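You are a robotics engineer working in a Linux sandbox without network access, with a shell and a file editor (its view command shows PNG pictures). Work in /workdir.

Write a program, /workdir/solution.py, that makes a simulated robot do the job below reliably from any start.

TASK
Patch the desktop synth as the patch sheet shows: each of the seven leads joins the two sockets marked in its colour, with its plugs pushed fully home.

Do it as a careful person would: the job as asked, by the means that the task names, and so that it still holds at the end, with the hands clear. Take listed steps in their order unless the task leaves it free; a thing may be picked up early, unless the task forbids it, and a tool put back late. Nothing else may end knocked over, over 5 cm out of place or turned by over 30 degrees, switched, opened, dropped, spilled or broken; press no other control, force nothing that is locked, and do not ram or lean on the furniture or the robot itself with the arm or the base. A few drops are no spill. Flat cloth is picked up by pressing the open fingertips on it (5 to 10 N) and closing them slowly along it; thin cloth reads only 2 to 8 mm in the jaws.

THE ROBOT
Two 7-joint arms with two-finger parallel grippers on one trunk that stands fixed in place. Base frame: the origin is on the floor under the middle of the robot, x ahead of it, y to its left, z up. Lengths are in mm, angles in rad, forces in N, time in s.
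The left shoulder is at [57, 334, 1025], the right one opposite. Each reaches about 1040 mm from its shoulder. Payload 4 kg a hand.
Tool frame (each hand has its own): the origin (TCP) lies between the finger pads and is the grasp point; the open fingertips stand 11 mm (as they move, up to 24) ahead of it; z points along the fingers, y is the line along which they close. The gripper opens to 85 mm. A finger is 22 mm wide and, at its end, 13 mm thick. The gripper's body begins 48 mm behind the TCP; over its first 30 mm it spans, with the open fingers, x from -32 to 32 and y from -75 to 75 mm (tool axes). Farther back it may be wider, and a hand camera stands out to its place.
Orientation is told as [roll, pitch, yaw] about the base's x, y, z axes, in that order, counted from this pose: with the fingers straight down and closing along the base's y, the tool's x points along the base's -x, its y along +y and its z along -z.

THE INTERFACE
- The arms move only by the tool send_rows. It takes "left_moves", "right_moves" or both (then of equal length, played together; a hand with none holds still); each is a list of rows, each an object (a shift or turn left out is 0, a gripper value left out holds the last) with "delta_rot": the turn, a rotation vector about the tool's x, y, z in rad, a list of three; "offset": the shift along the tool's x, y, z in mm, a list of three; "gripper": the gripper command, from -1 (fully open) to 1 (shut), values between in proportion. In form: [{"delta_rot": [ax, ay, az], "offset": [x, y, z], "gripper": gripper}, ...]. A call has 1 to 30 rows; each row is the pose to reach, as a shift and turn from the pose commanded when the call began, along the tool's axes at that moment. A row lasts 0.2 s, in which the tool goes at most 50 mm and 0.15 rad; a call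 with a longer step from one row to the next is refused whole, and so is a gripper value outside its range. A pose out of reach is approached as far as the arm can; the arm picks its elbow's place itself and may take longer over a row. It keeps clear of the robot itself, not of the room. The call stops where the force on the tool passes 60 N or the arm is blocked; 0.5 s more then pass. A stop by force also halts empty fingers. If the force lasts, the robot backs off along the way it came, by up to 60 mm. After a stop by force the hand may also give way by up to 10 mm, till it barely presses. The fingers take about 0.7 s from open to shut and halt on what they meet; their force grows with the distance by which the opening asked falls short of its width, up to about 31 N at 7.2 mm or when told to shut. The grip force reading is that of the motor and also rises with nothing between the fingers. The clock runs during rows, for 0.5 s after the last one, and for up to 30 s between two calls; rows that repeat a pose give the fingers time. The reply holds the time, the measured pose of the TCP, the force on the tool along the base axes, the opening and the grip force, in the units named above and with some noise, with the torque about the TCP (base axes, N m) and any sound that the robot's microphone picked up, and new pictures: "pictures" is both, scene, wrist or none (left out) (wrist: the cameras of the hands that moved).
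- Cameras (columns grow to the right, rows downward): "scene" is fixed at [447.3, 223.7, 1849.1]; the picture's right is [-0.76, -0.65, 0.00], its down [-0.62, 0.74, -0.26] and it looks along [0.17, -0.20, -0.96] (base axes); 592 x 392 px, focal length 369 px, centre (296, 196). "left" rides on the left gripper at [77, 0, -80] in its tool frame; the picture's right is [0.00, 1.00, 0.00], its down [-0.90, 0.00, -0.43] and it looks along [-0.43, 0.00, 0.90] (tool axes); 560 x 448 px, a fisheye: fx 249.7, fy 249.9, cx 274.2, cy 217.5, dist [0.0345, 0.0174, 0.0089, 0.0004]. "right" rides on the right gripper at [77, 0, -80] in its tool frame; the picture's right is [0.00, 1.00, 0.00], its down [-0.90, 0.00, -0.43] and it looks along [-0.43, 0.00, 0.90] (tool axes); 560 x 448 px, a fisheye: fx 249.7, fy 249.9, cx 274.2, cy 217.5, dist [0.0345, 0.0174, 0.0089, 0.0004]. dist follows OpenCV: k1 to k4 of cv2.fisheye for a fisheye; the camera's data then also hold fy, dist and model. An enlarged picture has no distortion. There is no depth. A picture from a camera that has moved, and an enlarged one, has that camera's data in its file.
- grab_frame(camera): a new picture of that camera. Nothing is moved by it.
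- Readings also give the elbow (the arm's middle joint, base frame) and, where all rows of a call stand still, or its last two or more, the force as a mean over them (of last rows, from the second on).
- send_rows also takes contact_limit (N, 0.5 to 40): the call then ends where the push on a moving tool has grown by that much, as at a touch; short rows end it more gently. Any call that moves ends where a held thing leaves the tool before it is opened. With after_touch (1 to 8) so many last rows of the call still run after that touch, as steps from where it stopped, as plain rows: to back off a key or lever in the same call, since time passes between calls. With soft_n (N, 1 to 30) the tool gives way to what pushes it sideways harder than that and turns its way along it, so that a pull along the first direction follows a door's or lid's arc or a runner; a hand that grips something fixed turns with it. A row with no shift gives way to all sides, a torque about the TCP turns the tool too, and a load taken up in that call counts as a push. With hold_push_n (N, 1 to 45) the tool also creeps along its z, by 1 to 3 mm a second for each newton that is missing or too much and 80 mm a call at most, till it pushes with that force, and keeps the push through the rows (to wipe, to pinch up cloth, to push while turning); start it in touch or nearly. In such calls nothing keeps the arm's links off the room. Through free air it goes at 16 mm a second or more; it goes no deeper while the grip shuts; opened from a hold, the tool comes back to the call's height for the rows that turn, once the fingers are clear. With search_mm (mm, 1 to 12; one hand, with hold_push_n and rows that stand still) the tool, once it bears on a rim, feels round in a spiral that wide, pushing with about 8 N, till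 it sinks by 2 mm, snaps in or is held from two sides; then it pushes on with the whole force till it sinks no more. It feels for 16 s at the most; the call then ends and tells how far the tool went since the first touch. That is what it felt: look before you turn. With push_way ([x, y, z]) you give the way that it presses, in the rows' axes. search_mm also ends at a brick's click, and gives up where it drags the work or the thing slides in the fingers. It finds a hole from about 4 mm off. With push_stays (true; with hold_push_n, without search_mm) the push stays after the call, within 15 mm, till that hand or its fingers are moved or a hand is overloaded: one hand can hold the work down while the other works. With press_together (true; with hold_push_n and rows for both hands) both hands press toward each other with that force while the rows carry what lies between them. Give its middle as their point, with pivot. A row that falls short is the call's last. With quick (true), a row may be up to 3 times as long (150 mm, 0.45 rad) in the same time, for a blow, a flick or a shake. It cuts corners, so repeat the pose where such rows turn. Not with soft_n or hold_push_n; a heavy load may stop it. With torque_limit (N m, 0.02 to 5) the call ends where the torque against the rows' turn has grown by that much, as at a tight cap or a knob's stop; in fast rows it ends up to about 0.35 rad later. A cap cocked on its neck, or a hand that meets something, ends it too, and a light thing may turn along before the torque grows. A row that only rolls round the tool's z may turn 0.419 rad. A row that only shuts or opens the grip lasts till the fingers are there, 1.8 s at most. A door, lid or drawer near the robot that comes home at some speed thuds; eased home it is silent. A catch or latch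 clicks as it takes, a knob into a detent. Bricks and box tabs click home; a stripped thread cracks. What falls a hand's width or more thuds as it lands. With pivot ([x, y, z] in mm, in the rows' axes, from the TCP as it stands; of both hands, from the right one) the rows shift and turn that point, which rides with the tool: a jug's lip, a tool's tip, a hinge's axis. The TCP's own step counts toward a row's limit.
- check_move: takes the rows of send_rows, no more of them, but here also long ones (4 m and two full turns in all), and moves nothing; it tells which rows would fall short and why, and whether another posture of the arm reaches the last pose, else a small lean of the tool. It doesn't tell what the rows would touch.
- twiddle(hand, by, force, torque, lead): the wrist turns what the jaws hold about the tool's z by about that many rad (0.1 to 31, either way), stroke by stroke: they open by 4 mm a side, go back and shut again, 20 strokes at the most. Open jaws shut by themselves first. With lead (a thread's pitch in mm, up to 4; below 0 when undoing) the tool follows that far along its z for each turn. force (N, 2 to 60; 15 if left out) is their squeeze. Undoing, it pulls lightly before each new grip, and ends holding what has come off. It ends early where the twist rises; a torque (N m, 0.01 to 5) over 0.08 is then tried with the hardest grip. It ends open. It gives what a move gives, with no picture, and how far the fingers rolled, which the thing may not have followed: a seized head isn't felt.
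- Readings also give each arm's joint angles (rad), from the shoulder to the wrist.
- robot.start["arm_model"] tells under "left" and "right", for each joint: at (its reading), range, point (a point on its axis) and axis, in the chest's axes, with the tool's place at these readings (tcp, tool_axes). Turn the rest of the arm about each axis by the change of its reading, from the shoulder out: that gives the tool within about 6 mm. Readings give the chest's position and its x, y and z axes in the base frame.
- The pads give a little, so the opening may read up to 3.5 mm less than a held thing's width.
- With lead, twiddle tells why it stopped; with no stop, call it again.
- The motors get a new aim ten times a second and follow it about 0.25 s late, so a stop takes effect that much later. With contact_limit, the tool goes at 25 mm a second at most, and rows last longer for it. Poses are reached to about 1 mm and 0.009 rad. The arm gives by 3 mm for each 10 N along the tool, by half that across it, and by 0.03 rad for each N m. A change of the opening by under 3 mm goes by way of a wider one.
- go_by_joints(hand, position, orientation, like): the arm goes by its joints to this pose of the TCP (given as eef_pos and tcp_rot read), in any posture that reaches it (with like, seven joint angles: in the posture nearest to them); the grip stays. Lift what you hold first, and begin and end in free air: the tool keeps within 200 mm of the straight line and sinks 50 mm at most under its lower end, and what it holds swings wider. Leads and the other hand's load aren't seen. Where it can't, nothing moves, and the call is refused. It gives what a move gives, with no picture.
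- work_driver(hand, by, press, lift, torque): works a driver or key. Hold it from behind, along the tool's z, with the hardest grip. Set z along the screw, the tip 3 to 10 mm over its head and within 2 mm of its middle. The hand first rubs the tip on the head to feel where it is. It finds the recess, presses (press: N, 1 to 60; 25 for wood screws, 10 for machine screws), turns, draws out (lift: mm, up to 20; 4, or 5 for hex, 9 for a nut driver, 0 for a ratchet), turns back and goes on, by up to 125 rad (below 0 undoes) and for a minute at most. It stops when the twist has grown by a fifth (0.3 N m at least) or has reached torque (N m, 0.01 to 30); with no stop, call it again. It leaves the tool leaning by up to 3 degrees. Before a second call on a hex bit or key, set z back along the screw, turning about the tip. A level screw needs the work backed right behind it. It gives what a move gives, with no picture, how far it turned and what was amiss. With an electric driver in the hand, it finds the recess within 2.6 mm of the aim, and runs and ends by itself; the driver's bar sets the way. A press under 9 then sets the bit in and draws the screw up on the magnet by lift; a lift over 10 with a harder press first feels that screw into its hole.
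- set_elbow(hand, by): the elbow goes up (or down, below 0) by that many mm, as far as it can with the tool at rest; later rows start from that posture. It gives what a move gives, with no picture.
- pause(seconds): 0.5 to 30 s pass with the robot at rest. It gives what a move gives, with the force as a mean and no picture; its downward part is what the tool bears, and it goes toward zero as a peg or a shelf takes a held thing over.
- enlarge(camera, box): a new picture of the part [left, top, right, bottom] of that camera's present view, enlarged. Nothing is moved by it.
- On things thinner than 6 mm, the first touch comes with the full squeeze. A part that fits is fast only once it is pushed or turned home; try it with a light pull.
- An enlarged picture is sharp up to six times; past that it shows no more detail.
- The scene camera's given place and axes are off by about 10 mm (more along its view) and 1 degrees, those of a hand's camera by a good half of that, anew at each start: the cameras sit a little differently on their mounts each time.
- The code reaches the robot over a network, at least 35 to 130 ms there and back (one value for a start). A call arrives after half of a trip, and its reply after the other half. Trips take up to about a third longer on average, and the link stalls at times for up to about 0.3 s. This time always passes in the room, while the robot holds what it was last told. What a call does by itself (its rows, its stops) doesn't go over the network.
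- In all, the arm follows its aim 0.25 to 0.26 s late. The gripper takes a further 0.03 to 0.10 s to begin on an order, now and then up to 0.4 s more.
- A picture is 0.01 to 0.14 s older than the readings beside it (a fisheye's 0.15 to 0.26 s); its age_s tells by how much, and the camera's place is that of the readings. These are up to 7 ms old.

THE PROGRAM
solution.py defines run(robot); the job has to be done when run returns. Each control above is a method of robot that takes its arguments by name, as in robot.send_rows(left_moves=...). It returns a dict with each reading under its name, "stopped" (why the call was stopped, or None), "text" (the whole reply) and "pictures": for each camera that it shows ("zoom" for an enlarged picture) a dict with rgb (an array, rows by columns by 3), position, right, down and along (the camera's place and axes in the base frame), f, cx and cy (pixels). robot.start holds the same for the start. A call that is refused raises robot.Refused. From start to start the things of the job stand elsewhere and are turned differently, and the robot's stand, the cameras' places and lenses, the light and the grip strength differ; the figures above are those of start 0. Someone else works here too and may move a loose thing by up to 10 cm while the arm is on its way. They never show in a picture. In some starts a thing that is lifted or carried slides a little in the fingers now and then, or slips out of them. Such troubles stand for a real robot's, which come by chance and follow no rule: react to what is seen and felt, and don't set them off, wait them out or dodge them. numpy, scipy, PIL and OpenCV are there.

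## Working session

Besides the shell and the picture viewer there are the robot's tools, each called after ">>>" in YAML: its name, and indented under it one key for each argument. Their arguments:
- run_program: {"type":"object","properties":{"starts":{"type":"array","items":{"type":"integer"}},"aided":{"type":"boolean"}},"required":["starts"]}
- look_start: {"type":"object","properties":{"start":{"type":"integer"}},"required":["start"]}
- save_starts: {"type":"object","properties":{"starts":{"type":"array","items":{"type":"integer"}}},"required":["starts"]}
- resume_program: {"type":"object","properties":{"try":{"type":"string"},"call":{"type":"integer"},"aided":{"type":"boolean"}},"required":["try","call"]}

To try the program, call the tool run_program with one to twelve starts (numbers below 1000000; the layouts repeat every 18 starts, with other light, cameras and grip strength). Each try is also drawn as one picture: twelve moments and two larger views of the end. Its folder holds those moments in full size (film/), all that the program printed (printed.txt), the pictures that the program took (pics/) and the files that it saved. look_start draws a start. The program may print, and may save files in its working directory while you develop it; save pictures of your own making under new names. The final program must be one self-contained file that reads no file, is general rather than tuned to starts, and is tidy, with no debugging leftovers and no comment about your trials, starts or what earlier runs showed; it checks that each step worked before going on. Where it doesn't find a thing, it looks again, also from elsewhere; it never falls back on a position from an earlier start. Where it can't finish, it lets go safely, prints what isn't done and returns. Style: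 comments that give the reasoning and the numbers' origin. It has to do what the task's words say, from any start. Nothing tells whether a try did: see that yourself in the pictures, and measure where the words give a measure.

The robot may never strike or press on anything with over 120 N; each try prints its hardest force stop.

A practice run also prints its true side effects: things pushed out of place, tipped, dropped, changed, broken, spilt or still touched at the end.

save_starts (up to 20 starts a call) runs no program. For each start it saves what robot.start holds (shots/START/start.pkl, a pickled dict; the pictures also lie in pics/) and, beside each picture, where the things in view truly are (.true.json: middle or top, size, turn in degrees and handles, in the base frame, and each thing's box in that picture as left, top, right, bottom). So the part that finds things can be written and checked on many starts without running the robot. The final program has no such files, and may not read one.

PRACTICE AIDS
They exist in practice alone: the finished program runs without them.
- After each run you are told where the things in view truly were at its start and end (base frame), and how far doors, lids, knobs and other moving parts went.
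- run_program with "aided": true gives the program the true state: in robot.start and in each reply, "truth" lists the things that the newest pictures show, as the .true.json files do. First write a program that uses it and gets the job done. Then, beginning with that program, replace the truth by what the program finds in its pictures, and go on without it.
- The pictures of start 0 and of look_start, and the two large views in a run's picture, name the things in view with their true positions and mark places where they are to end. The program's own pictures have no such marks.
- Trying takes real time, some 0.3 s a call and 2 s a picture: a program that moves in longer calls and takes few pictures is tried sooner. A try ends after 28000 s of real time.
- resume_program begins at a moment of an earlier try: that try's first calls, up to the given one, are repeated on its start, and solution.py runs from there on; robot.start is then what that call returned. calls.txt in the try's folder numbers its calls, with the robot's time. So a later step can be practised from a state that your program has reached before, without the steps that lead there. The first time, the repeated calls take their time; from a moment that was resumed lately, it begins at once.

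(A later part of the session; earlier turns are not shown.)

```bash
cd /workdir; ls dev runs; wc -l dev/*.py; cat runs/008_start3/log.txt | tail -60
```

```text
dev:
b.sh
cam0.py
dbg.py
e1.py
e2.py
e3.py
e4.py
e5.py
e6.py
kin0.py
lib0.py
mont.py
p1_base.py
p2_arm.py
p3_view.py
p4_plug.py
p4b_sheet.py
p5_move.py
p6_survey.py
p7_job.py
pl.py
t1.py
t10.py
t11.py
t12.py
t13.py
t2.py
t3.py
t4.py
t5.py
t6.py
t7.py
t8.py
t9.py
tl.py
vis0.py

runs:
002_start0
003_start0
004_start0
004_start13
004_start15
004_start16
005_start0
006_start0
007_start12
007_start3
007_start8
008_start12
008_start3
    37 dev/cam0.py
    32 dev/dbg.py
    23 dev/e1.py
    22 dev/e2.py
    25 dev/e3.py
   112 dev/e4.py
     9 dev/e5.py
    14 dev/e6.py
    45 dev/kin0.py
    51 dev/lib0.py
    13 dev/mont.py
    68 dev/p1_base.py
   139 dev/p2_arm.py
   152 dev/p3_view.py
   221 dev/p4_plug.py
    61 dev/p4b_sheet.py
   219 dev/p5_move.py
   147 dev/p6_survey.py
   325 dev/p7_job.py
     5 dev/pl.py
    18 dev/t1.py
    22 dev/t10.py
    16 dev/t11.py
     9 dev/t12.py
    17 dev/t13.py
     6 dev/t2.py
    21 dev/t3.py
    10 dev/t4.py
    17 dev/t5.py
    10 dev/t6.py
    27 dev/t7.py
    17 dev/t8.py
    20 dev/t9.py
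    22 dev/tl.py
    51 dev/vis0.py
  2003 total
  scan yellow [([548.8, 90.1, 746.6], [-0.12, 0.993], 0.99), ([592.5, 95.9, 746.6], [-0.114, 0.993], 0.9)]
  scan white [([607.7, -322.2, 746.6], [-0.997, 0.078], 0.72)]
  scan green [([565.9, -235.7, 746.6], [-1.0, 0.0], 1.0), ([566.9, -192.5, 746.6], [-1.0, 0.0], 1.0)]
  scan blue [([650.3, 377.7, 746.6], [-0.894, 0.447], 1.0)]
  scan purple [([584.0, 205.7, 746.6], [-0.993, 0.114], 1.0), ([580.1, 161.7, 746.6], [-0.993, 0.114], 1.0)]
#36 go_by_joints t=87.9  | l [626.5, 342.3, 1045.1] F[0.1, -0.6, -0.2] w85.1 q[0.17, 0.59, 0.43, 1.08, -0.28, 1.44, -2.56] e[294, 295, 1373]
#37 enlarge t= {'camera': 'left', 'box': [123, 23, 400, 279]}
  scan red [([618.0, 290.2, 746.6], [-0.985, -0.174], 1.0), ([625.1, 246.8, 746.6], [-0.985, -0.174], 1.0)]
  scan yellow [([592.5, 96.9, 746.6], [-0.138, 0.99], 0.97)]
  scan blue [([649.9, 377.0, 746.6], [-0.905, 0.426], 1.0), ([669.7, 417.1, 746.6], [-0.894, 0.447], 1.0)]
  scan purple [([580.0, 162.9, 746.6], [-0.993, 0.114], 1.0), ([585.1, 206.3, 746.6], [-0.993, 0.114], 1.0)]
synth [709.765, -54.657, 794.568, 0.051] 0.48 wall -569.6570638537878 {'red': [0, 9], 'yellow': [1, 11], 'white': [2, 12], 'green': [3, 10], 'blue': [5, 14], 'orange': [6, 15], 'purple': [7, 13]}
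mounts [([1.36, -2.46, -0.68, 1.33, 0.57, -0.48], [-0.033, 0.004]), ([2.4, 0.14, 6.96, 0.07, 0.2, 0.04], [0.01, 0.07])]
lying {'red': 2, 'yellow': 2, 'white': 2, 'green': 2, 'orange': 2, 'purple': 2, 'blue': 2}
LEAD yellow {'left': 1, 'right': 11} {'left': (34, np.float64(-38.401370542963775)), 'right': (34, np.float64(40.507398287780454))} t 87.9
#38 go_by_joints t=91.4  | l [581.3, 55.0, 923.7] F[0.4, 0.0, -0.1] w85.1 q[0.67, 0.72, 0.39, 1.25, -0.32, 1.15, -2.56] e[282, 160, 1340]
#39 enlarge t= {'camera': 'left', 'box': [128, 0, 418, 280]}
   grasp [550.7, 71.8, 764.6] left 0 [0.005, 0.0, 0.035, 0.001, 0.0, 0.0, 0.0]
   grasp [550.7, 71.8, 764.6] left 180 [0.124, 0.001, 0.035, 0.001, 0.45, 0.0, 0.0]
   grasp [550.7, 71.8, 764.6] right 0 [0.126, 0.001, 0.035, 0.001, 0.0, 0.843, 0.0]
   grasp [550.7, 71.8, 764.6] right 180 [0.041, 0.004, 0.035, 0.001, 0.45, 0.843, 0.0]
   grasp [594.4, 76.4, 764.6] left 0 [0.005, 0.213, 0.734, 0.001, 0.0, 0.0, 0.0]
   grasp [594.4, 76.4, 764.6] left 180 [0.135, 0.214, 0.734, 0.001, 0.45, 0.0, 0.0]
   grasp [594.4, 76.4, 764.6] right 0 [0.133, 0.214, 0.734, 0.001, 0.0, 0.874, 0.0]
   grasp [594.4, 76.4, 764.6] right 180 [0.047, 0.217, 0.734, 0.001, 0.45, 0.874, 0.0]
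#40 go_by_joints t=93.9  | l [550.5, 72.5, 844.9] F[-1.0, 0.7, -0.2] w85.1 q[0.5, 0.77, 0.03, 1.39, -0.02, 0.99, -2.17] e[319, 191, 1327]
#41 send_rows t=95.1  | l [550.6, 72.5, 844.7] F[-0.3, 0.6, 0.4] w36.0 q[0.5, 0.77, 0.03, 1.39, -0.03, 0.99, -2.17] e[319, 191, 1327]
#42 enlarge t= {'camera': 'left', 'box': [193, 131, 364, 289]}
#43 send_rows t=96.5  | l [550.2, 70.7, 787.5] F[0.1, -0.5, 0.5] w36.0 q[0.5, 0.85, 0.03, 1.43, -0.03, 0.86, -2.14] e[340, 184, 1302]
#44 send_rows t=98.0 {'contact_limit': 8} | l [549.3, 70.6, 764.4] F[-0.6, 0.3, -0.4] w36.0 q[0.5, 0.89, 0.03, 1.45, -0.04, 0.81, -2.15] e[348, 180, 1291]
#45 send_rows t=99.1  | l [549.2, 70.4, 764.4] F[-0.2, -0.1, 0.4] w13.7 q[0.5, 0.89, 0.03, 1.45, -0.04, 0.81, -2.15] e[348, 180, 1291]
#46 send_rows t=101.1  | l [550.8, 70.8, 874.9] F[-0.1, -0.2, -0.1] w13.7 q[0.5, 0.73, 0.04, 1.35, -0.03, 1.07, -2.15] e[309, 197, 1338]
#47 send_rows t=103.7  | l [580.5, 79.7, 1069.5] F[-1.0, 0.4, -0.6] w13.7 q[0.38, 0.58, 0.01, 1.0, -0.14, 1.46, -2.19] e[275, 249, 1376]
#48 go_by_joints t=107.9  | r [562.7, -51.3, 929.0] F[-0.3, -0.7, -0.2] w85.3 q[0.56, 0.48, 0.32, 1.85, -1.04, 0.56, -1.68] e[229, -232, 1397]
#49 pause t=109.9 {'seconds': 1.5}
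#50 enlarge t= {'camera': 'right', 'box': [158, 48, 371, 305]}
  hanging right [603.7, 5.3, 799.6] [([611.0, -0.1, 805.5], [-0.112, -0.119, -0.987], 1.0, 0.68)]
#51 send_rows t=111.7  | r [592.1, -28.5, 860.3] F[0.6, -0.3, 0.1] w55.9 q[0.49, 0.66, 0.2, 1.79, -1.22, 0.47, -1.5] e[292, -210, 1354]
#52 enlarge t= {'camera': 'right', 'box': [215, 127, 321, 340]}
  hanging right [611.0, -0.1, 805.5] [([615.4, 5.6, 802.0], [0.06, 0.088, -0.994], 1.0, 0.83)]
#53 send_rows t=113.2  | r [607.3, -5.0, 838.6] F[-0.4, 0.2, 0.4] w55.9 q[0.43, 0.74, 0.09, 1.78, -1.49, 0.4, -1.22] e[317, -216, 1333]
#54 send_rows t=113.9  | r [608.1, -4.4, 839.4] F[0.1, -0.1, -0.3] w55.9 q[0.43, 0.74, 0.09, 1.78, -1.48, 0.4, -1.23] e[320, -217, 1331]
#55 send_rows t=115.1  | r [608.5, -5.1, 839.5] F[0.4, 1.1, -0.2] w0.0 q[0.43, 0.73, 0.09, 1.78, -1.49, 0.4, -1.23] e[320, -217, 1331]
Traceback (most recent call last):
  File "solution.py", line 1373, in run
    b.patch_lead(c)
    ~~~~~~~~~~~~^^^
  File "solution.py", line 1327, in patch_lead
    self.take(OTHER[h], colour, y, plans[OTHER[h]][0])
    ~~~~~~~~~^^^^^^^^^^^^^^^^^^^^^^^^^^^^^^^^^^^^^^^^^
  File "solution.py", line 1206, in take
    self.close_on(h, seen)
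    ~~~~~~~~~~~~~^^^^^^^^^
  File "solution.py", line 1039, in close_on
    raise Trouble(f"the {h} jaws closed to {self.opening(h)} mm, not on a barrel")
<run_path>.Trouble: the right jaws closed to 0.0 mm, not on a barrel

#56 grab_frame t= {'camera': 'left'}
#57 grab_frame t= {'camera': 'right'}
#58 enlarge t= {'camera': 'scene', 'box': [150, 60, 450, 300]}
```

```bash
cd /workdir; cat runs/008_start12/log.txt | tail -150
```

```text
#131 send_rows t=257.9  | r [674.4, -14.6, 866.4] F[0.3, 0.3, -0.6] w13.8 q[0.73, 0.9, 0.62, 1.23, -0.77, 0.91, -2.36] e[313, -113, 1283]
#132 send_rows t=259.4 {'contact_limit': 7} | r [673.4, -14.9, 860.2] F[-0.7, 0.2, 0.5] w13.8 q[0.73, 0.9, 0.61, 1.24, -0.78, 0.9, -2.35] e[310, -114, 1281] stopped in row 1 (right hand): the force on the tool changed by as much as was asked; the commanded pose now lies on the row's line, as far along as the tool got
  entered [-0.8, -0.3, 27.3] [-0.7, 0.2, 0.5]
#133 send_rows t=276.6 {'hold_push_n': 15, 'push_way': [0.3325441708888797, 0.0018861741049252395, 0.9430857950128787], 'search_mm': 5} | r [669.1, -14.0, 851.7] F[1.9, -6.7, 6.5] w13.8 q[0.72, 0.9, 0.58, 1.25, -0.76, 0.88, -2.29] e[315, -117, 1284] the right tool went since the first touch: [-4.2, 1.1, -8.3]
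#134 send_rows t=279.6 {'hold_push_n': 24, 'push_way': [0.3221502968833603, 0.019878998096912764, 0.9464797999178985]} | r [669.1, -4.2, 826.2] F[-1.5, -0.7, 23.6] w13.8 q[0.7, 0.93, 0.54, 1.28, -0.8, 0.81, -2.24] e[323, -115, 1272]
  pushed right white [-4.5, 10.8, -6.7] [-1.5, -0.7, 23.6] aim [0.071, -0.242, 0.0] heading 42
#135 send_rows t=281.0  | r [668.8, -4.2, 825.5] F[0.0, 0.8, -0.3] w28.3 q[0.7, 0.93, 0.54, 1.28, -0.8, 0.8, -2.24] e[323, -115, 1272]
#136 send_rows t=283.4 {'contact_limit': 8} | r [654.5, -17.1, 848.4] F[-0.5, 0.4, 0.3] w28.3 q[0.72, 0.87, 0.56, 1.32, -0.77, 0.84, -2.25] e[306, -119, 1291]
#137 enlarge t= {'camera': 'right', 'box': [212, 159, 305, 336]}
  seated? white [0.8, -1.0, 24.9] [2.9, 4.4, 20.7] -0.04 0.49
#138 send_rows t=286.2  | r [640.3, -34.1, 958.0] F[-0.4, 0.4, 0.2] w28.3 q[0.74, 0.7, 0.63, 1.29, -0.67, 1.01, -2.33] e[268, -147, 1341]
#139 go_by_joints t=289.5  | r [479.9, -268.7, 1060.1] F[-0.3, -0.7, -0.4] w28.3 q[1.2, 0.37, 1.64, 1.81, -0.72, 1.26, -1.85] e[129, -187, 1415]
#140 send_rows t=291.4  | l [722.3, 65.5, 937.6] F[-0.1, 0.2, -0.7] w13.6 q[0.53, 0.75, 0.51, 1.36, -0.99, 0.78, -1.99] e[313, 188, 1329]
#141 send_rows t=292.9  | l [723.0, 66.2, 885.3] F[0.4, 0.5, 0.0] w13.6 q[0.5, 0.81, 0.43, 1.41, -1.07, 0.67, -1.87] e[334, 188, 1311]
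#142 enlarge t= {'camera': 'left', 'box': [193, 80, 359, 345]}
  in hand left [15.6, -0.0, 37.3] [0.566, -0.0, 0.824] -> [([16.1, 0.6, 39.1], [0.617, 0.001, 0.787], 0.8), ([13.7, 0.8, 37.6], [0.291, -0.003, 0.957], 0.67)] [-0.011, 0.142, 0.0, -0.367, -0.013, -0.281, 0.057, 0.054, 0.12, 0.126, 0.078, 0.242, -0.007, 0.014, -0.007]
  rings [[-0.267, 0.589], [-0.245, 0.554], [-0.365, 0.574]]
#143 send_rows t=294.9  | l [720.5, 68.5, 868.9] F[-0.1, 0.1, 0.3] w13.6 q[0.42, 0.81, 0.31, 1.5, -1.23, 0.55, -1.66] e[340, 210, 1314]
#144 send_rows t=295.7  | l [719.6, 67.9, 866.8] F[0.2, 0.0, -0.6] w13.6 q[0.42, 0.81, 0.31, 1.5, -1.23, 0.56, -1.66] e[342, 211, 1313]
#145 send_rows t=296.6  | l [720.2, 67.5, 866.9] F[0.7, -0.3, 0.1] w13.6 q[0.43, 0.81, 0.33, 1.5, -1.21, 0.56, -1.68] e[340, 206, 1311]
#146 send_rows t=297.9 {'contact_limit': 7} | l [719.9, 67.3, 853.2] F[0.5, -1.5, 3.0] w13.6 q[0.4, 0.83, 0.28, 1.51, -1.27, 0.52, -1.59] e[349, 211, 1306]
  entered [0.1, -0.6, 19.1] [0.5, -1.5, 3.0]
#147 send_rows t=301.0 {'hold_push_n': 24, 'push_way': [0.622552387351666, 0.0015651552107465716, 0.7825765619362156]} | l [720.5, 67.1, 833.5] F[-7.6, 2.0, 24.2] w13.6 q[0.37, 0.86, 0.22, 1.53, -1.35, 0.48, -1.49] e[361, 218, 1298] heard: snap
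  pushed left white [1.007, -0.997, -0.505] [-7.6, 2.0, 24.2] aim [-0.011, 0.329, 0.0] heading -44
#148 send_rows t=302.8  | l [720.4, 67.2, 833.3] F[-0.2, -0.2, -0.1] w28.6 q[0.37, 0.86, 0.22, 1.53, -1.35, 0.47, -1.49] e[359, 219, 1296]
#149 send_rows t=305.2 {'contact_limit': 8} | l [699.7, 87.6, 850.6] F[0.6, -0.2, 0.9] w28.6 q[0.35, 0.79, 0.22, 1.61, -1.33, 0.49, -1.47] e[345, 230, 1322]
#150 enlarge t= {'camera': 'left', 'box': [231, 142, 314, 321]}
  seated? white [0.0, 1.0, 6.5] [0.7, 0.238, 0.345] 0.24 0.5
#151 send_rows t=307.9  | l [664.9, 119.7, 946.8] F[0.5, 0.2, 0.5] w28.6 q[0.38, 0.57, 0.33, 1.69, -1.14, 0.61, -1.66] e[273, 249, 1378]
LEAD green {'left': 10, 'right': 3} {'left': (34, np.float64(-37.85533308475038)), 'right': (34, np.float64(43.053814642001875))} t 307.9
#152 go_by_joints t=312.2  | l [480.0, 271.1, 1060.0] F[-0.3, -0.1, 0.4] w28.6 q[1.22, 0.39, 1.68, 1.82, -0.73, 1.26, -1.85] e[129, 180, 1413]
#153 send_rows t=313.6  | r [479.9, -268.6, 1060.0] F[-0.6, -0.5, -0.4] w85.2 q[1.2, 0.37, 1.64, 1.81, -0.72, 1.26, -1.85] e[129, -187, 1415]
#154 go_by_joints t=317.2  | r [600.2, -235.8, 921.5] F[-0.4, 1.0, -0.2] w85.2 q[0.49, 0.65, 0.57, 1.44, -0.42, 1.09, -2.45] e[290, -216, 1359]
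#155 enlarge t= {'camera': 'right', 'box': [148, 0, 425, 271]}
   grasp [584.3, -265.3, 763.5] right 0 [0.073, 0.062, 0.155, 0.0, 0.0, 0.0, 0.0]
   grasp [584.3, -265.3, 763.5] right 180 [0.068, 0.0, 0.155, 0.0, 0.45, 0.0, 0.0]
   grasp [577.9, -221.3, 763.5] right 0 [0.105, 0.079, 0.138, 0.0, 0.0, 0.0, 0.0]
   grasp [577.9, -221.3, 763.5] right 180 [0.063, 0.0, 0.138, 0.0, 0.45, 0.0, 0.0]
#156 go_by_joints t=319.2  | r [584.0, -265.5, 843.9] F[0.5, -0.9, 0.2] w85.2 q[0.59, 0.84, 0.84, 1.51, -0.68, 1.1, -2.57] e[328, -158, 1303]
#157 send_rows t=320.6  | r [584.1, -265.6, 843.7] F[-0.4, -0.2, 0.1] w36.5 q[0.59, 0.84, 0.84, 1.51, -0.68, 1.1, -2.57] e[328, -158, 1303]
#158 enlarge t= {'camera': 'right', 'box': [204, 128, 372, 282]}
#159 send_rows t=322.2  | r [585.3, -265.7, 784.7] F[-0.4, 0.1, -0.2] w36.5 q[0.56, 0.93, 0.79, 1.56, -0.76, 0.97, -2.54] e[350, -156, 1273]
#160 send_rows t=323.7 {'contact_limit': 8} | r [583.8, -265.4, 763.4] F[-0.4, -0.2, 0.5] w36.5 q[0.55, 0.96, 0.76, 1.58, -0.78, 0.93, -2.52] e[359, -153, 1263]
#161 send_rows t=324.9  | r [584.2, -265.5, 764.2] F[0.8, 1.2, 3.0] w14.2 q[0.55, 0.96, 0.76, 1.58, -0.78, 0.93, -2.52] e[359, -153, 1263]
#162 send_rows t=326.9  | r [584.8, -265.7, 873.5] F[0.7, 0.2, -0.7] w14.2 q[0.6, 0.81, 0.87, 1.48, -0.64, 1.16, -2.62] e[318, -162, 1312]
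#163 send_rows t=330.5  | r [558.2, -301.6, 1067.8] F[-0.1, 0.4, -1.2] w14.2 q[0.33, 0.46, 0.63, 1.28, -0.44, 1.49, -1.55] e[241, -273, 1400]
#164 send_rows t=333.9  | r [581.3, -32.9, 1068.6] F[0.1, -0.1, 0.5] w14.2 q[0.69, 0.66, 0.58, 0.92, -0.5, 1.55, -2.08] e[262, -170, 1355]
#165 send_rows t=335.3  | l [480.2, 271.1, 1060.0] F[-0.8, 0.4, -1.3] w85.0 q[1.22, 0.39, 1.68, 1.82, -0.73, 1.26, -1.85] e[131, 181, 1411]
#166 go_by_joints t=339.4  | l [555.7, 95.9, 928.0] F[-0.9, 0.5, 0.2] w85.0 q[0.54, 0.44, 0.39, 1.94, -1.12, 0.56, -1.59] e[218, 243, 1399]
#167 pause t=341.5 {'seconds': 1.5}
#168 enlarge t= {'camera': 'left', 'box': [172, 53, 379, 304]}
  hanging left [600.9, 42.5, 798.5] [([590.9, 50.2, 799.7], [-0.078, -0.058, -0.995], 1.0, 0.77)]
#169 send_rows t=343.5  | l [567.0, 81.4, 856.3] F[-0.1, 0.0, 1.2] w56.5 q[0.45, 0.6, 0.24, 1.96, -1.44, 0.45, -1.26] e[276, 229, 1370]
#170 enlarge t= {'camera': 'left', 'box': [223, 141, 328, 335]}
  hanging left [590.9, 50.2, 799.7] [([592.1, 49.0, 798.5], [-0.097, -0.024, -0.995], 1.0, 0.82)]
#171 send_rows t=345.1  | l [590.4, 55.2, 837.7] F[0.9, 0.4, -0.9] w56.5 q[0.51, 0.68, 0.26, 1.84, -1.35, 0.46, -1.41] e[296, 204, 1350]
#172 send_rows t=346.5  | l [590.3, 55.4, 837.7] F[1.0, 0.0, -1.1] w13.5 q[0.51, 0.68, 0.27, 1.84, -1.33, 0.46, -1.43] e[295, 202, 1352]
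#173 send_rows t=349.7  | l [578.3, 120.7, 1031.8] F[-0.3, 0.7, 0.2] w13.5 q[0.62, 0.58, 0.6, 1.2, -0.48, 1.4, -1.87] e[251, 199, 1375] | r [587.1, 20.0, 858.0] F[-0.5, 0.2, -0.2] w14.2 q[0.56, 0.71, 0.22, 1.72, -1.22, 0.52, -1.49] e[295, -190, 1343]
#174 send_rows t=351.1  | r [587.2, 20.3, 858.4] F[0.4, -0.3, -0.1] w85.2 q[0.56, 0.7, 0.22, 1.72, -1.22, 0.52, -1.49] e[295, -190, 1343]
#175 send_rows t=352.3  | r [570.4, -8.8, 906.8] F[-0.1, -0.3, 0.2] w85.2 q[0.56, 0.58, 0.28, 1.77, -1.11, 0.59, -1.56] e[259, -211, 1377]
#176 go_by_joints t=353.8  | r [562.9, -16.2, 928.0] F[0.5, 0.2, -0.5] w85.2 q[0.51, 0.51, 0.18, 1.79, -0.93, 0.52, -1.78] e[244, -231, 1390]
#177 pause t=355.9 {'seconds': 1.5}
#178 enlarge t= {'camera': 'right', 'box': [177, 59, 372, 300]}
  hanging right [600.9, 42.5, 798.5] [([598.0, 56.7, 799.4], [-0.075, 0.057, -0.996], 1.0, 0.83)]
#179 send_rows t=357.9  | r [578.3, 22.3, 854.3] F[-1.0, 0.3, 0.0] w56.0 q[0.48, 0.69, 0.05, 1.75, -1.08, 0.36, -1.64] e[299, -208, 1348]
#180 enlarge t= {'camera': 'right', 'box': [230, 148, 328, 331]}
  hanging right [598.0, 56.7, 799.4] [([598.6, 57.5, 800.3], [-0.11, 0.004, -0.994], 1.0, 0.81)]
#181 send_rows t=359.4  | r [596.3, 49.4, 839.3] F[-0.4, 0.0, 0.5] w56.0 q[0.6, 0.76, 0.17, 1.62, -0.98, 0.44, -1.81] e[302, -170, 1327]
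#182 send_rows t=360.2  | r [596.9, 51.1, 838.6] F[0.4, -0.2, -0.4] w56.0 q[0.61, 0.77, 0.18, 1.6, -0.97, 0.46, -1.84] e[306, -165, 1325]
#183 send_rows t=361.6  | r [596.7, 51.3, 838.4] F[0.1, -0.1, 0.3] w14.2 q[0.61, 0.77, 0.18, 1.6, -0.97, 0.46, -1.84] e[306, -165, 1325]
#184 send_rows t=364.1  | l [606.6, 160.8, 963.6] F[-1.0, 0.1, -0.1] w13.5 q[0.53, 0.43, 0.53, 1.85, -1.02, 0.62, -1.8] e[216, 244, 1407] | r [594.3, 25.9, 961.0] F[0.9, -0.5, -1.9] w14.2 q[0.84, 0.54, 0.47, 1.66, -0.82, 0.53, -2.27] e[210, -172, 1381]
#185 send_rows t=366.5  | l [703.5, 143.0, 942.3] F[-0.5, 0.8, 0.2] w13.5 q[0.46, 0.66, 0.52, 1.53, -1.03, 0.72, -1.89] e[292, 220, 1358] | r [718.3, 14.1, 942.0] F[0.0, -0.3, -0.4] w14.2 q[0.62, 0.78, 0.44, 1.26, -0.85, 0.71, -2.23] e[306, -161, 1318]
#186 send_rows t=368.1  | r [719.0, 14.2, 882.7] F[0.4, 0.4, -0.1] w14.2 q[0.6, 0.85, 0.38, 1.31, -0.91, 0.6, -2.14] e[327, -159, 1300]
#187 enlarge t= {'camera': 'right', 'box': [200, 93, 359, 341]}
  in hand right [14.5, 0.0, 35.8] [0.568, 0.0, 0.823] -> [([19.8, -0.4, 30.0], [0.485, -0.016, 0.874], 0.63), ([15.7, -0.5, 38.9], [0.544, 0.011, 0.839], 0.69)] [0.09, 0.355, 0.266, -0.077, 0.294, -0.031, -0.072, 0.25, -0.021, 0.0, -0.025, 0.149, -0.03, 0.024, 0.021]
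#188 enlarge t= {'camera': 'left', 'box': [154, 160, 219, 278]}
  rings [[-0.907, -0.489], [-0.845, -0.505], [-0.684, -0.508]]
#189 send_rows t=370.0  | r [718.5, 14.4, 867.9] F[0.3, -0.9, -0.2] w14.2 q[0.62, 0.88, 0.4, 1.3, -0.9, 0.6, -2.17] e[331, -148, 1292]
#190 send_rows t=370.8  | r [716.8, 16.4, 867.5] F[-0.4, 0.8, 0.2] w14.2 q[0.61, 0.87, 0.38, 1.31, -0.91, 0.59, -2.15] e[327, -146, 1291]
#191 send_rows t=371.6  | r [717.9, 15.2, 867.5] F[0.5, -0.6, -0.2] w13.5 q[0.61, 0.88, 0.39, 1.3, -0.9, 0.6, -2.16] e[331, -149, 1290]
#192 send_rows t=372.9 {'contact_limit': 7} | r [719.5, 16.8, 854.6] F[1.9, 2.7, 4.6] w13.5 q[0.6, 0.9, 0.38, 1.31, -0.92, 0.57, -2.14] e[333, -144, 1285]
  entered [1.1, 1.3, 20.0] [1.9, 2.7, 4.6]
#193 send_rows t=375.9 {'hold_push_n': 24, 'push_way': [0.5463499165598181, 0.00837543064919391, 0.8375151466311043]} | r [719.8, 16.4, 837.2] F[-3.8, -0.5, 18.1] w13.5 q[0.59, 0.92, 0.35, 1.32, -0.94, 0.54, -2.12] e[343, -149, 1277]
  pushed right green [1.4, 1.0, 2.6] [-3.8, -0.5, 18.1] aim [-0.423, -0.111, 0.0] heading 43
#194 send_rows t=377.7  | r [720.5, 16.5, 837.9] F[1.9, 2.2, 2.4] w28.4 q[0.6, 0.92, 0.36, 1.31, -0.93, 0.56, -2.15] e[341, -144, 1275]
#195 send_rows t=380.9 {'contact_limit': 8} | r [701.2, -0.1, 858.1] F[0.0, -0.9, -0.1] w28.4 q[0.59, 0.84, 0.34, 1.41, -0.93, 0.53, -2.08] e[324, -157, 1304]
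#196 enlarge t= {'camera': 'right', 'box': [241, 141, 323, 311]}
  seated? green [0.0, -0.1, 3.9] [2.4, 1.9, 1.5] 0.94 0.74
#197 send_rows t=384.3  | r [671.9, -28.3, 958.2] F[-0.7, -0.5, 0.2] w28.4 q[0.64, 0.65, 0.46, 1.45, -0.81, 0.69, -2.21] e[267, -183, 1359]
#198 go_by_joints t=388.1  | r [480.3, -268.5, 1060.2] F[-0.4, 0.1, 1.0] w28.4 q[1.2, 0.37, 1.65, 1.81, -0.72, 1.26, -1.85] e[131, -187, 1414]
#199 send_rows t=389.9  | l [676.8, 68.9, 936.8] F[-1.2, 0.1, -0.3] w13.5 q[0.63, 0.65, 0.52, 1.58, -1.01, 0.62, -2.02] e[271, 186, 1357]
#200 send_rows t=391.5  | l [677.0, 70.5, 885.2] F[-0.6, -0.1, -0.6] w13.5 q[0.56, 0.71, 0.41, 1.63, -1.14, 0.51, -1.86] e[298, 187, 1343]
#201 enlarge t= {'camera': 'left', 'box': [190, 83, 358, 346]}
  in hand left [15.8, -0.0, 36.4] [0.571, -0.0, 0.821] -> [([13.5, 0.6, 39.1], [0.582, 0.002, 0.813], 0.87), ([13.5, 0.6, 39.1], [0.582, 0.002, 0.813], 0.87)] [-0.057, -0.256, -0.075, -0.142, -0.068, 0.042, -0.381, 0.029, 0.135, -0.057, 0.011, -0.036, 0.053, -0.059, 0.003]
  rings [[-0.025, -0.163], [-0.062, -0.334]]
#202 send_rows t=393.5  | l [672.8, 70.7, 866.4] F[0.2, 1.2, -1.2] w13.5 q[0.51, 0.72, 0.33, 1.67, -1.24, 0.43, -1.72] e[307, 197, 1336]
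#203 send_rows t=394.3  | l [672.8, 70.9, 866.2] F[1.6, 0.0, 0.0] w13.5 q[0.51, 0.72, 0.33, 1.67, -1.24, 0.43, -1.72] e[307, 197, 1340]
#204 send_rows t=395.6 {'contact_limit': 7} | l [674.3, 70.5, 851.7] F[2.2, -2.8, 2.9] w13.5 q[0.48, 0.75, 0.29, 1.68, -1.31, 0.4, -1.66] e[318, 202, 1329]
  entered [1.0, -1.2, 18.6] [2.2, -2.8, 2.9]
#205 send_rows t=398.6 {'hold_push_n': 24, 'push_way': [0.5875275257138919, 0.008091906943191146, 0.8091637211161503]} | l [675.1, 69.8, 832.0] F[-4.4, -0.6, 23.3] w13.5 q[0.43, 0.78, 0.21, 1.69, -1.43, 0.35, -1.51] e[333, 214, 1325] heard: snap
  pushed left green [2.2, -2.2, -0.9] [-4.4, -0.6, 23.3] aim [-0.1, -0.205, 0.0] heading -38
#206 send_rows t=400.4  | l [675.1, 69.8, 831.7] F[0.6, 0.5, 0.1] w28.6 q[0.43, 0.78, 0.21, 1.69, -1.43, 0.35, -1.51] e[333, 214, 1325]
#207 send_rows t=402.9 {'contact_limit': 8} | l [652.7, 88.1, 850.2] F[-0.7, -0.7, 0.7] w28.6 q[0.43, 0.71, 0.23, 1.77, -1.38, 0.37, -1.54] e[311, 222, 1342]
#208 enlarge t= {'camera': 'left', 'box': [228, 147, 312, 325]}
  seated? green [-0.318, -0.409, -1.023] [0.095, -0.709, -0.974] 0.74 0.65
#209 send_rows t=405.6  | l [618.6, 113.9, 948.9] F[0.1, 1.2, 0.4] w28.6 q[0.53, 0.47, 0.41, 1.83, -1.07, 0.5, -1.83] e[231, 235, 1399]
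LEAD red {'left': 0, 'right': 9} {'left': (34, np.float64(-37.44635111810963)), 'right': (34, np.float64(49.94693975792677))} t 405.6
#210 send_rows t=407.1  | l [618.8, 113.9, 948.7] F[-1.4, -0.2, 0.0] w85.1 q[0.53, 0.48, 0.41, 1.83, -1.07, 0.5, -1.83] e[231, 235, 1399]
#211 go_by_joints t=410.4  | l [724.3, 328.4, 922.3] F[-0.3, 0.4, -0.4] w85.1 q[0.15, 0.92, 0.46, 0.87, -0.41, 1.35, -2.61] e[392, 284, 1278]
#212 enlarge t= {'camera': 'left', 'box': [131, 8, 396, 266]}
   grasp [704.4, 310.7, 763.5] left 0 [0.223, 0.178, 0.017, 0.001, 0.0, 0.0, 0.0]
   grasp [704.4, 310.7, 763.5] left 180 [0.068, 0.0, 0.017, 0.001, 0.45, 0.0, 0.0]
   grasp [702.3, 354.6, 763.5] left 0 [0.164, 0.13, 1.483, 0.001, 0.0, 0.0, 0.0]
   grasp [702.3, 354.6, 763.5] left 180 [0.072, 0.0, 1.483, 0.001, 0.45, 0.0, 0.0]
#213 go_by_joints t=413.2  | l [704.9, 310.6, 842.9] F[-0.1, -0.6, -0.9] w85.1 q[0.39, 1.13, 1.03, 0.96, -0.9, 1.44, -2.8] e[418, 192, 1198]
#214 send_rows t=414.4  | l [704.9, 310.7, 843.2] F[0.5, 0.0, 0.1] w36.3 q[0.39, 1.13, 1.03, 0.96, -0.9, 1.44, -2.8] e[416, 194, 1201]
#215 enlarge t= {'camera': 'left', 'box': [193, 131, 363, 280]}
#216 send_rows t=416.0  | l [702.4, 310.7, 786.5] F[0.3, -0.1, 0.5] w36.3 q[0.39, 1.19, 0.99, 1.02, -0.93, 1.33, -2.77] e[425, 188, 1175]
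#217 send_rows t=417.5 {'contact_limit': 8} | l [702.9, 310.2, 763.0] F[0.5, 0.1, -0.1] w36.3 q[0.39, 1.22, 0.98, 1.03, -0.94, 1.29, -2.76] e[430, 186, 1165]
#218 send_rows t=418.7  | l [702.7, 309.9, 764.4] F[-0.8, -0.7, 2.3] w14.0 q[0.4, 1.22, 0.98, 1.04, -0.94, 1.28, -2.76] e[429, 182, 1163]
#219 send_rows t=420.8  | l [702.7, 312.0, 872.6] F[0.5, 0.4, -1.1] w14.0 q[0.38, 1.09, 1.03, 0.93, -0.87, 1.49, -2.82] e[411, 200, 1212]
#220 send_rows t=424.6  | l [594.8, 346.2, 1067.4] F[0.2, 0.0, -1.1] w14.0 q[0.3, 0.6, 0.85, 1.12, -0.62, 1.62, -1.39] e[293, 267, 1366]
#221 send_rows t=426.9  | l [588.3, 194.8, 1068.6] F[0.1, -0.5, -0.5] w13.5 q[0.58, 0.59, 0.83, 1.14, -0.59, 1.56, -1.68] e[261, 208, 1372]
#222 send_rows t=428.1  | r [480.5, -268.4, 1060.1] F[0.3, 1.2, 0.2] w85.4 q[1.2, 0.37, 1.64, 1.81, -0.72, 1.26, -1.86] e[131, -185, 1414]
#223 go_by_joints t=432.3  | r [575.5, 58.6, 927.9] F[0.9, 0.8, 0.2] w85.4 q[0.68, 0.61, 0.28, 1.6, -0.91, 0.62, -1.88] e[250, -181, 1368]
#224 pause t=434.4 {'seconds': 1.5}
#225 enlarge t= {'camera': 'right', 'box': [176, 61, 368, 300]}
  hanging right [608.5, 120.0, 798.5] [([624.9, 123.5, 797.8], [0.061, 0.1, -0.993], 1.0, 0.71)]
#226 send_rows t=436.4  | r [604.5, 85.2, 852.2] F[0.3, -0.5, -1.0] w56.4 q[0.62, 0.79, 0.18, 1.52, -1.01, 0.51, -1.76] e[307, -157, 1319]
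#227 enlarge t= {'camera': 'right', 'box': [234, 155, 328, 331]}
  hanging right [624.9, 123.5, 797.8] [([626.0, 124.3, 797.1], [0.084, 0.152, -0.985], 1.0, 0.68)]
#228 send_rows t=438.0  | r [619.6, 111.9, 835.2] F[-0.4, 0.3, 0.1] w56.4 q[0.56, 0.86, 0.05, 1.5, -1.14, 0.4, -1.61] e[333, -165, 1297]
#229 send_rows t=439.4  | r [619.3, 111.4, 834.8] F[0.0, -0.9, -0.2] w0.0 q[0.55, 0.86, 0.04, 1.5, -1.15, 0.4, -1.6] e[334, -169, 1300]
Traceback (most recent call last):
  File "solution.py", line 1373, in run
    b.patch_lead(c)
    ~~~~~~~~~~~~^^^
  File "solution.py", line 1327, in patch_lead
    self.take(OTHER[h], colour, y, plans[OTHER[h]][0])
    ~~~~~~~~~^^^^^^^^^^^^^^^^^^^^^^^^^^^^^^^^^^^^^^^^^
  File "solution.py", line 1206, in take
    self.close_on(h, seen)
    ~~~~~~~~~~~~~^^^^^^^^^
  File "solution.py", line 1039, in close_on
    raise Trouble(f"the {h} jaws closed to {self.opening(h)} mm, not on a barrel")
<run_path>.Trouble: the right jaws closed to 0.0 mm, not on a barrel

#230 grab_frame t= {'camera': 'left'}
#231 grab_frame t= {'camera': 'right'}
#232 enlarge t= {'camera': 'scene', 'box': [150, 60, 450, 300]}
```

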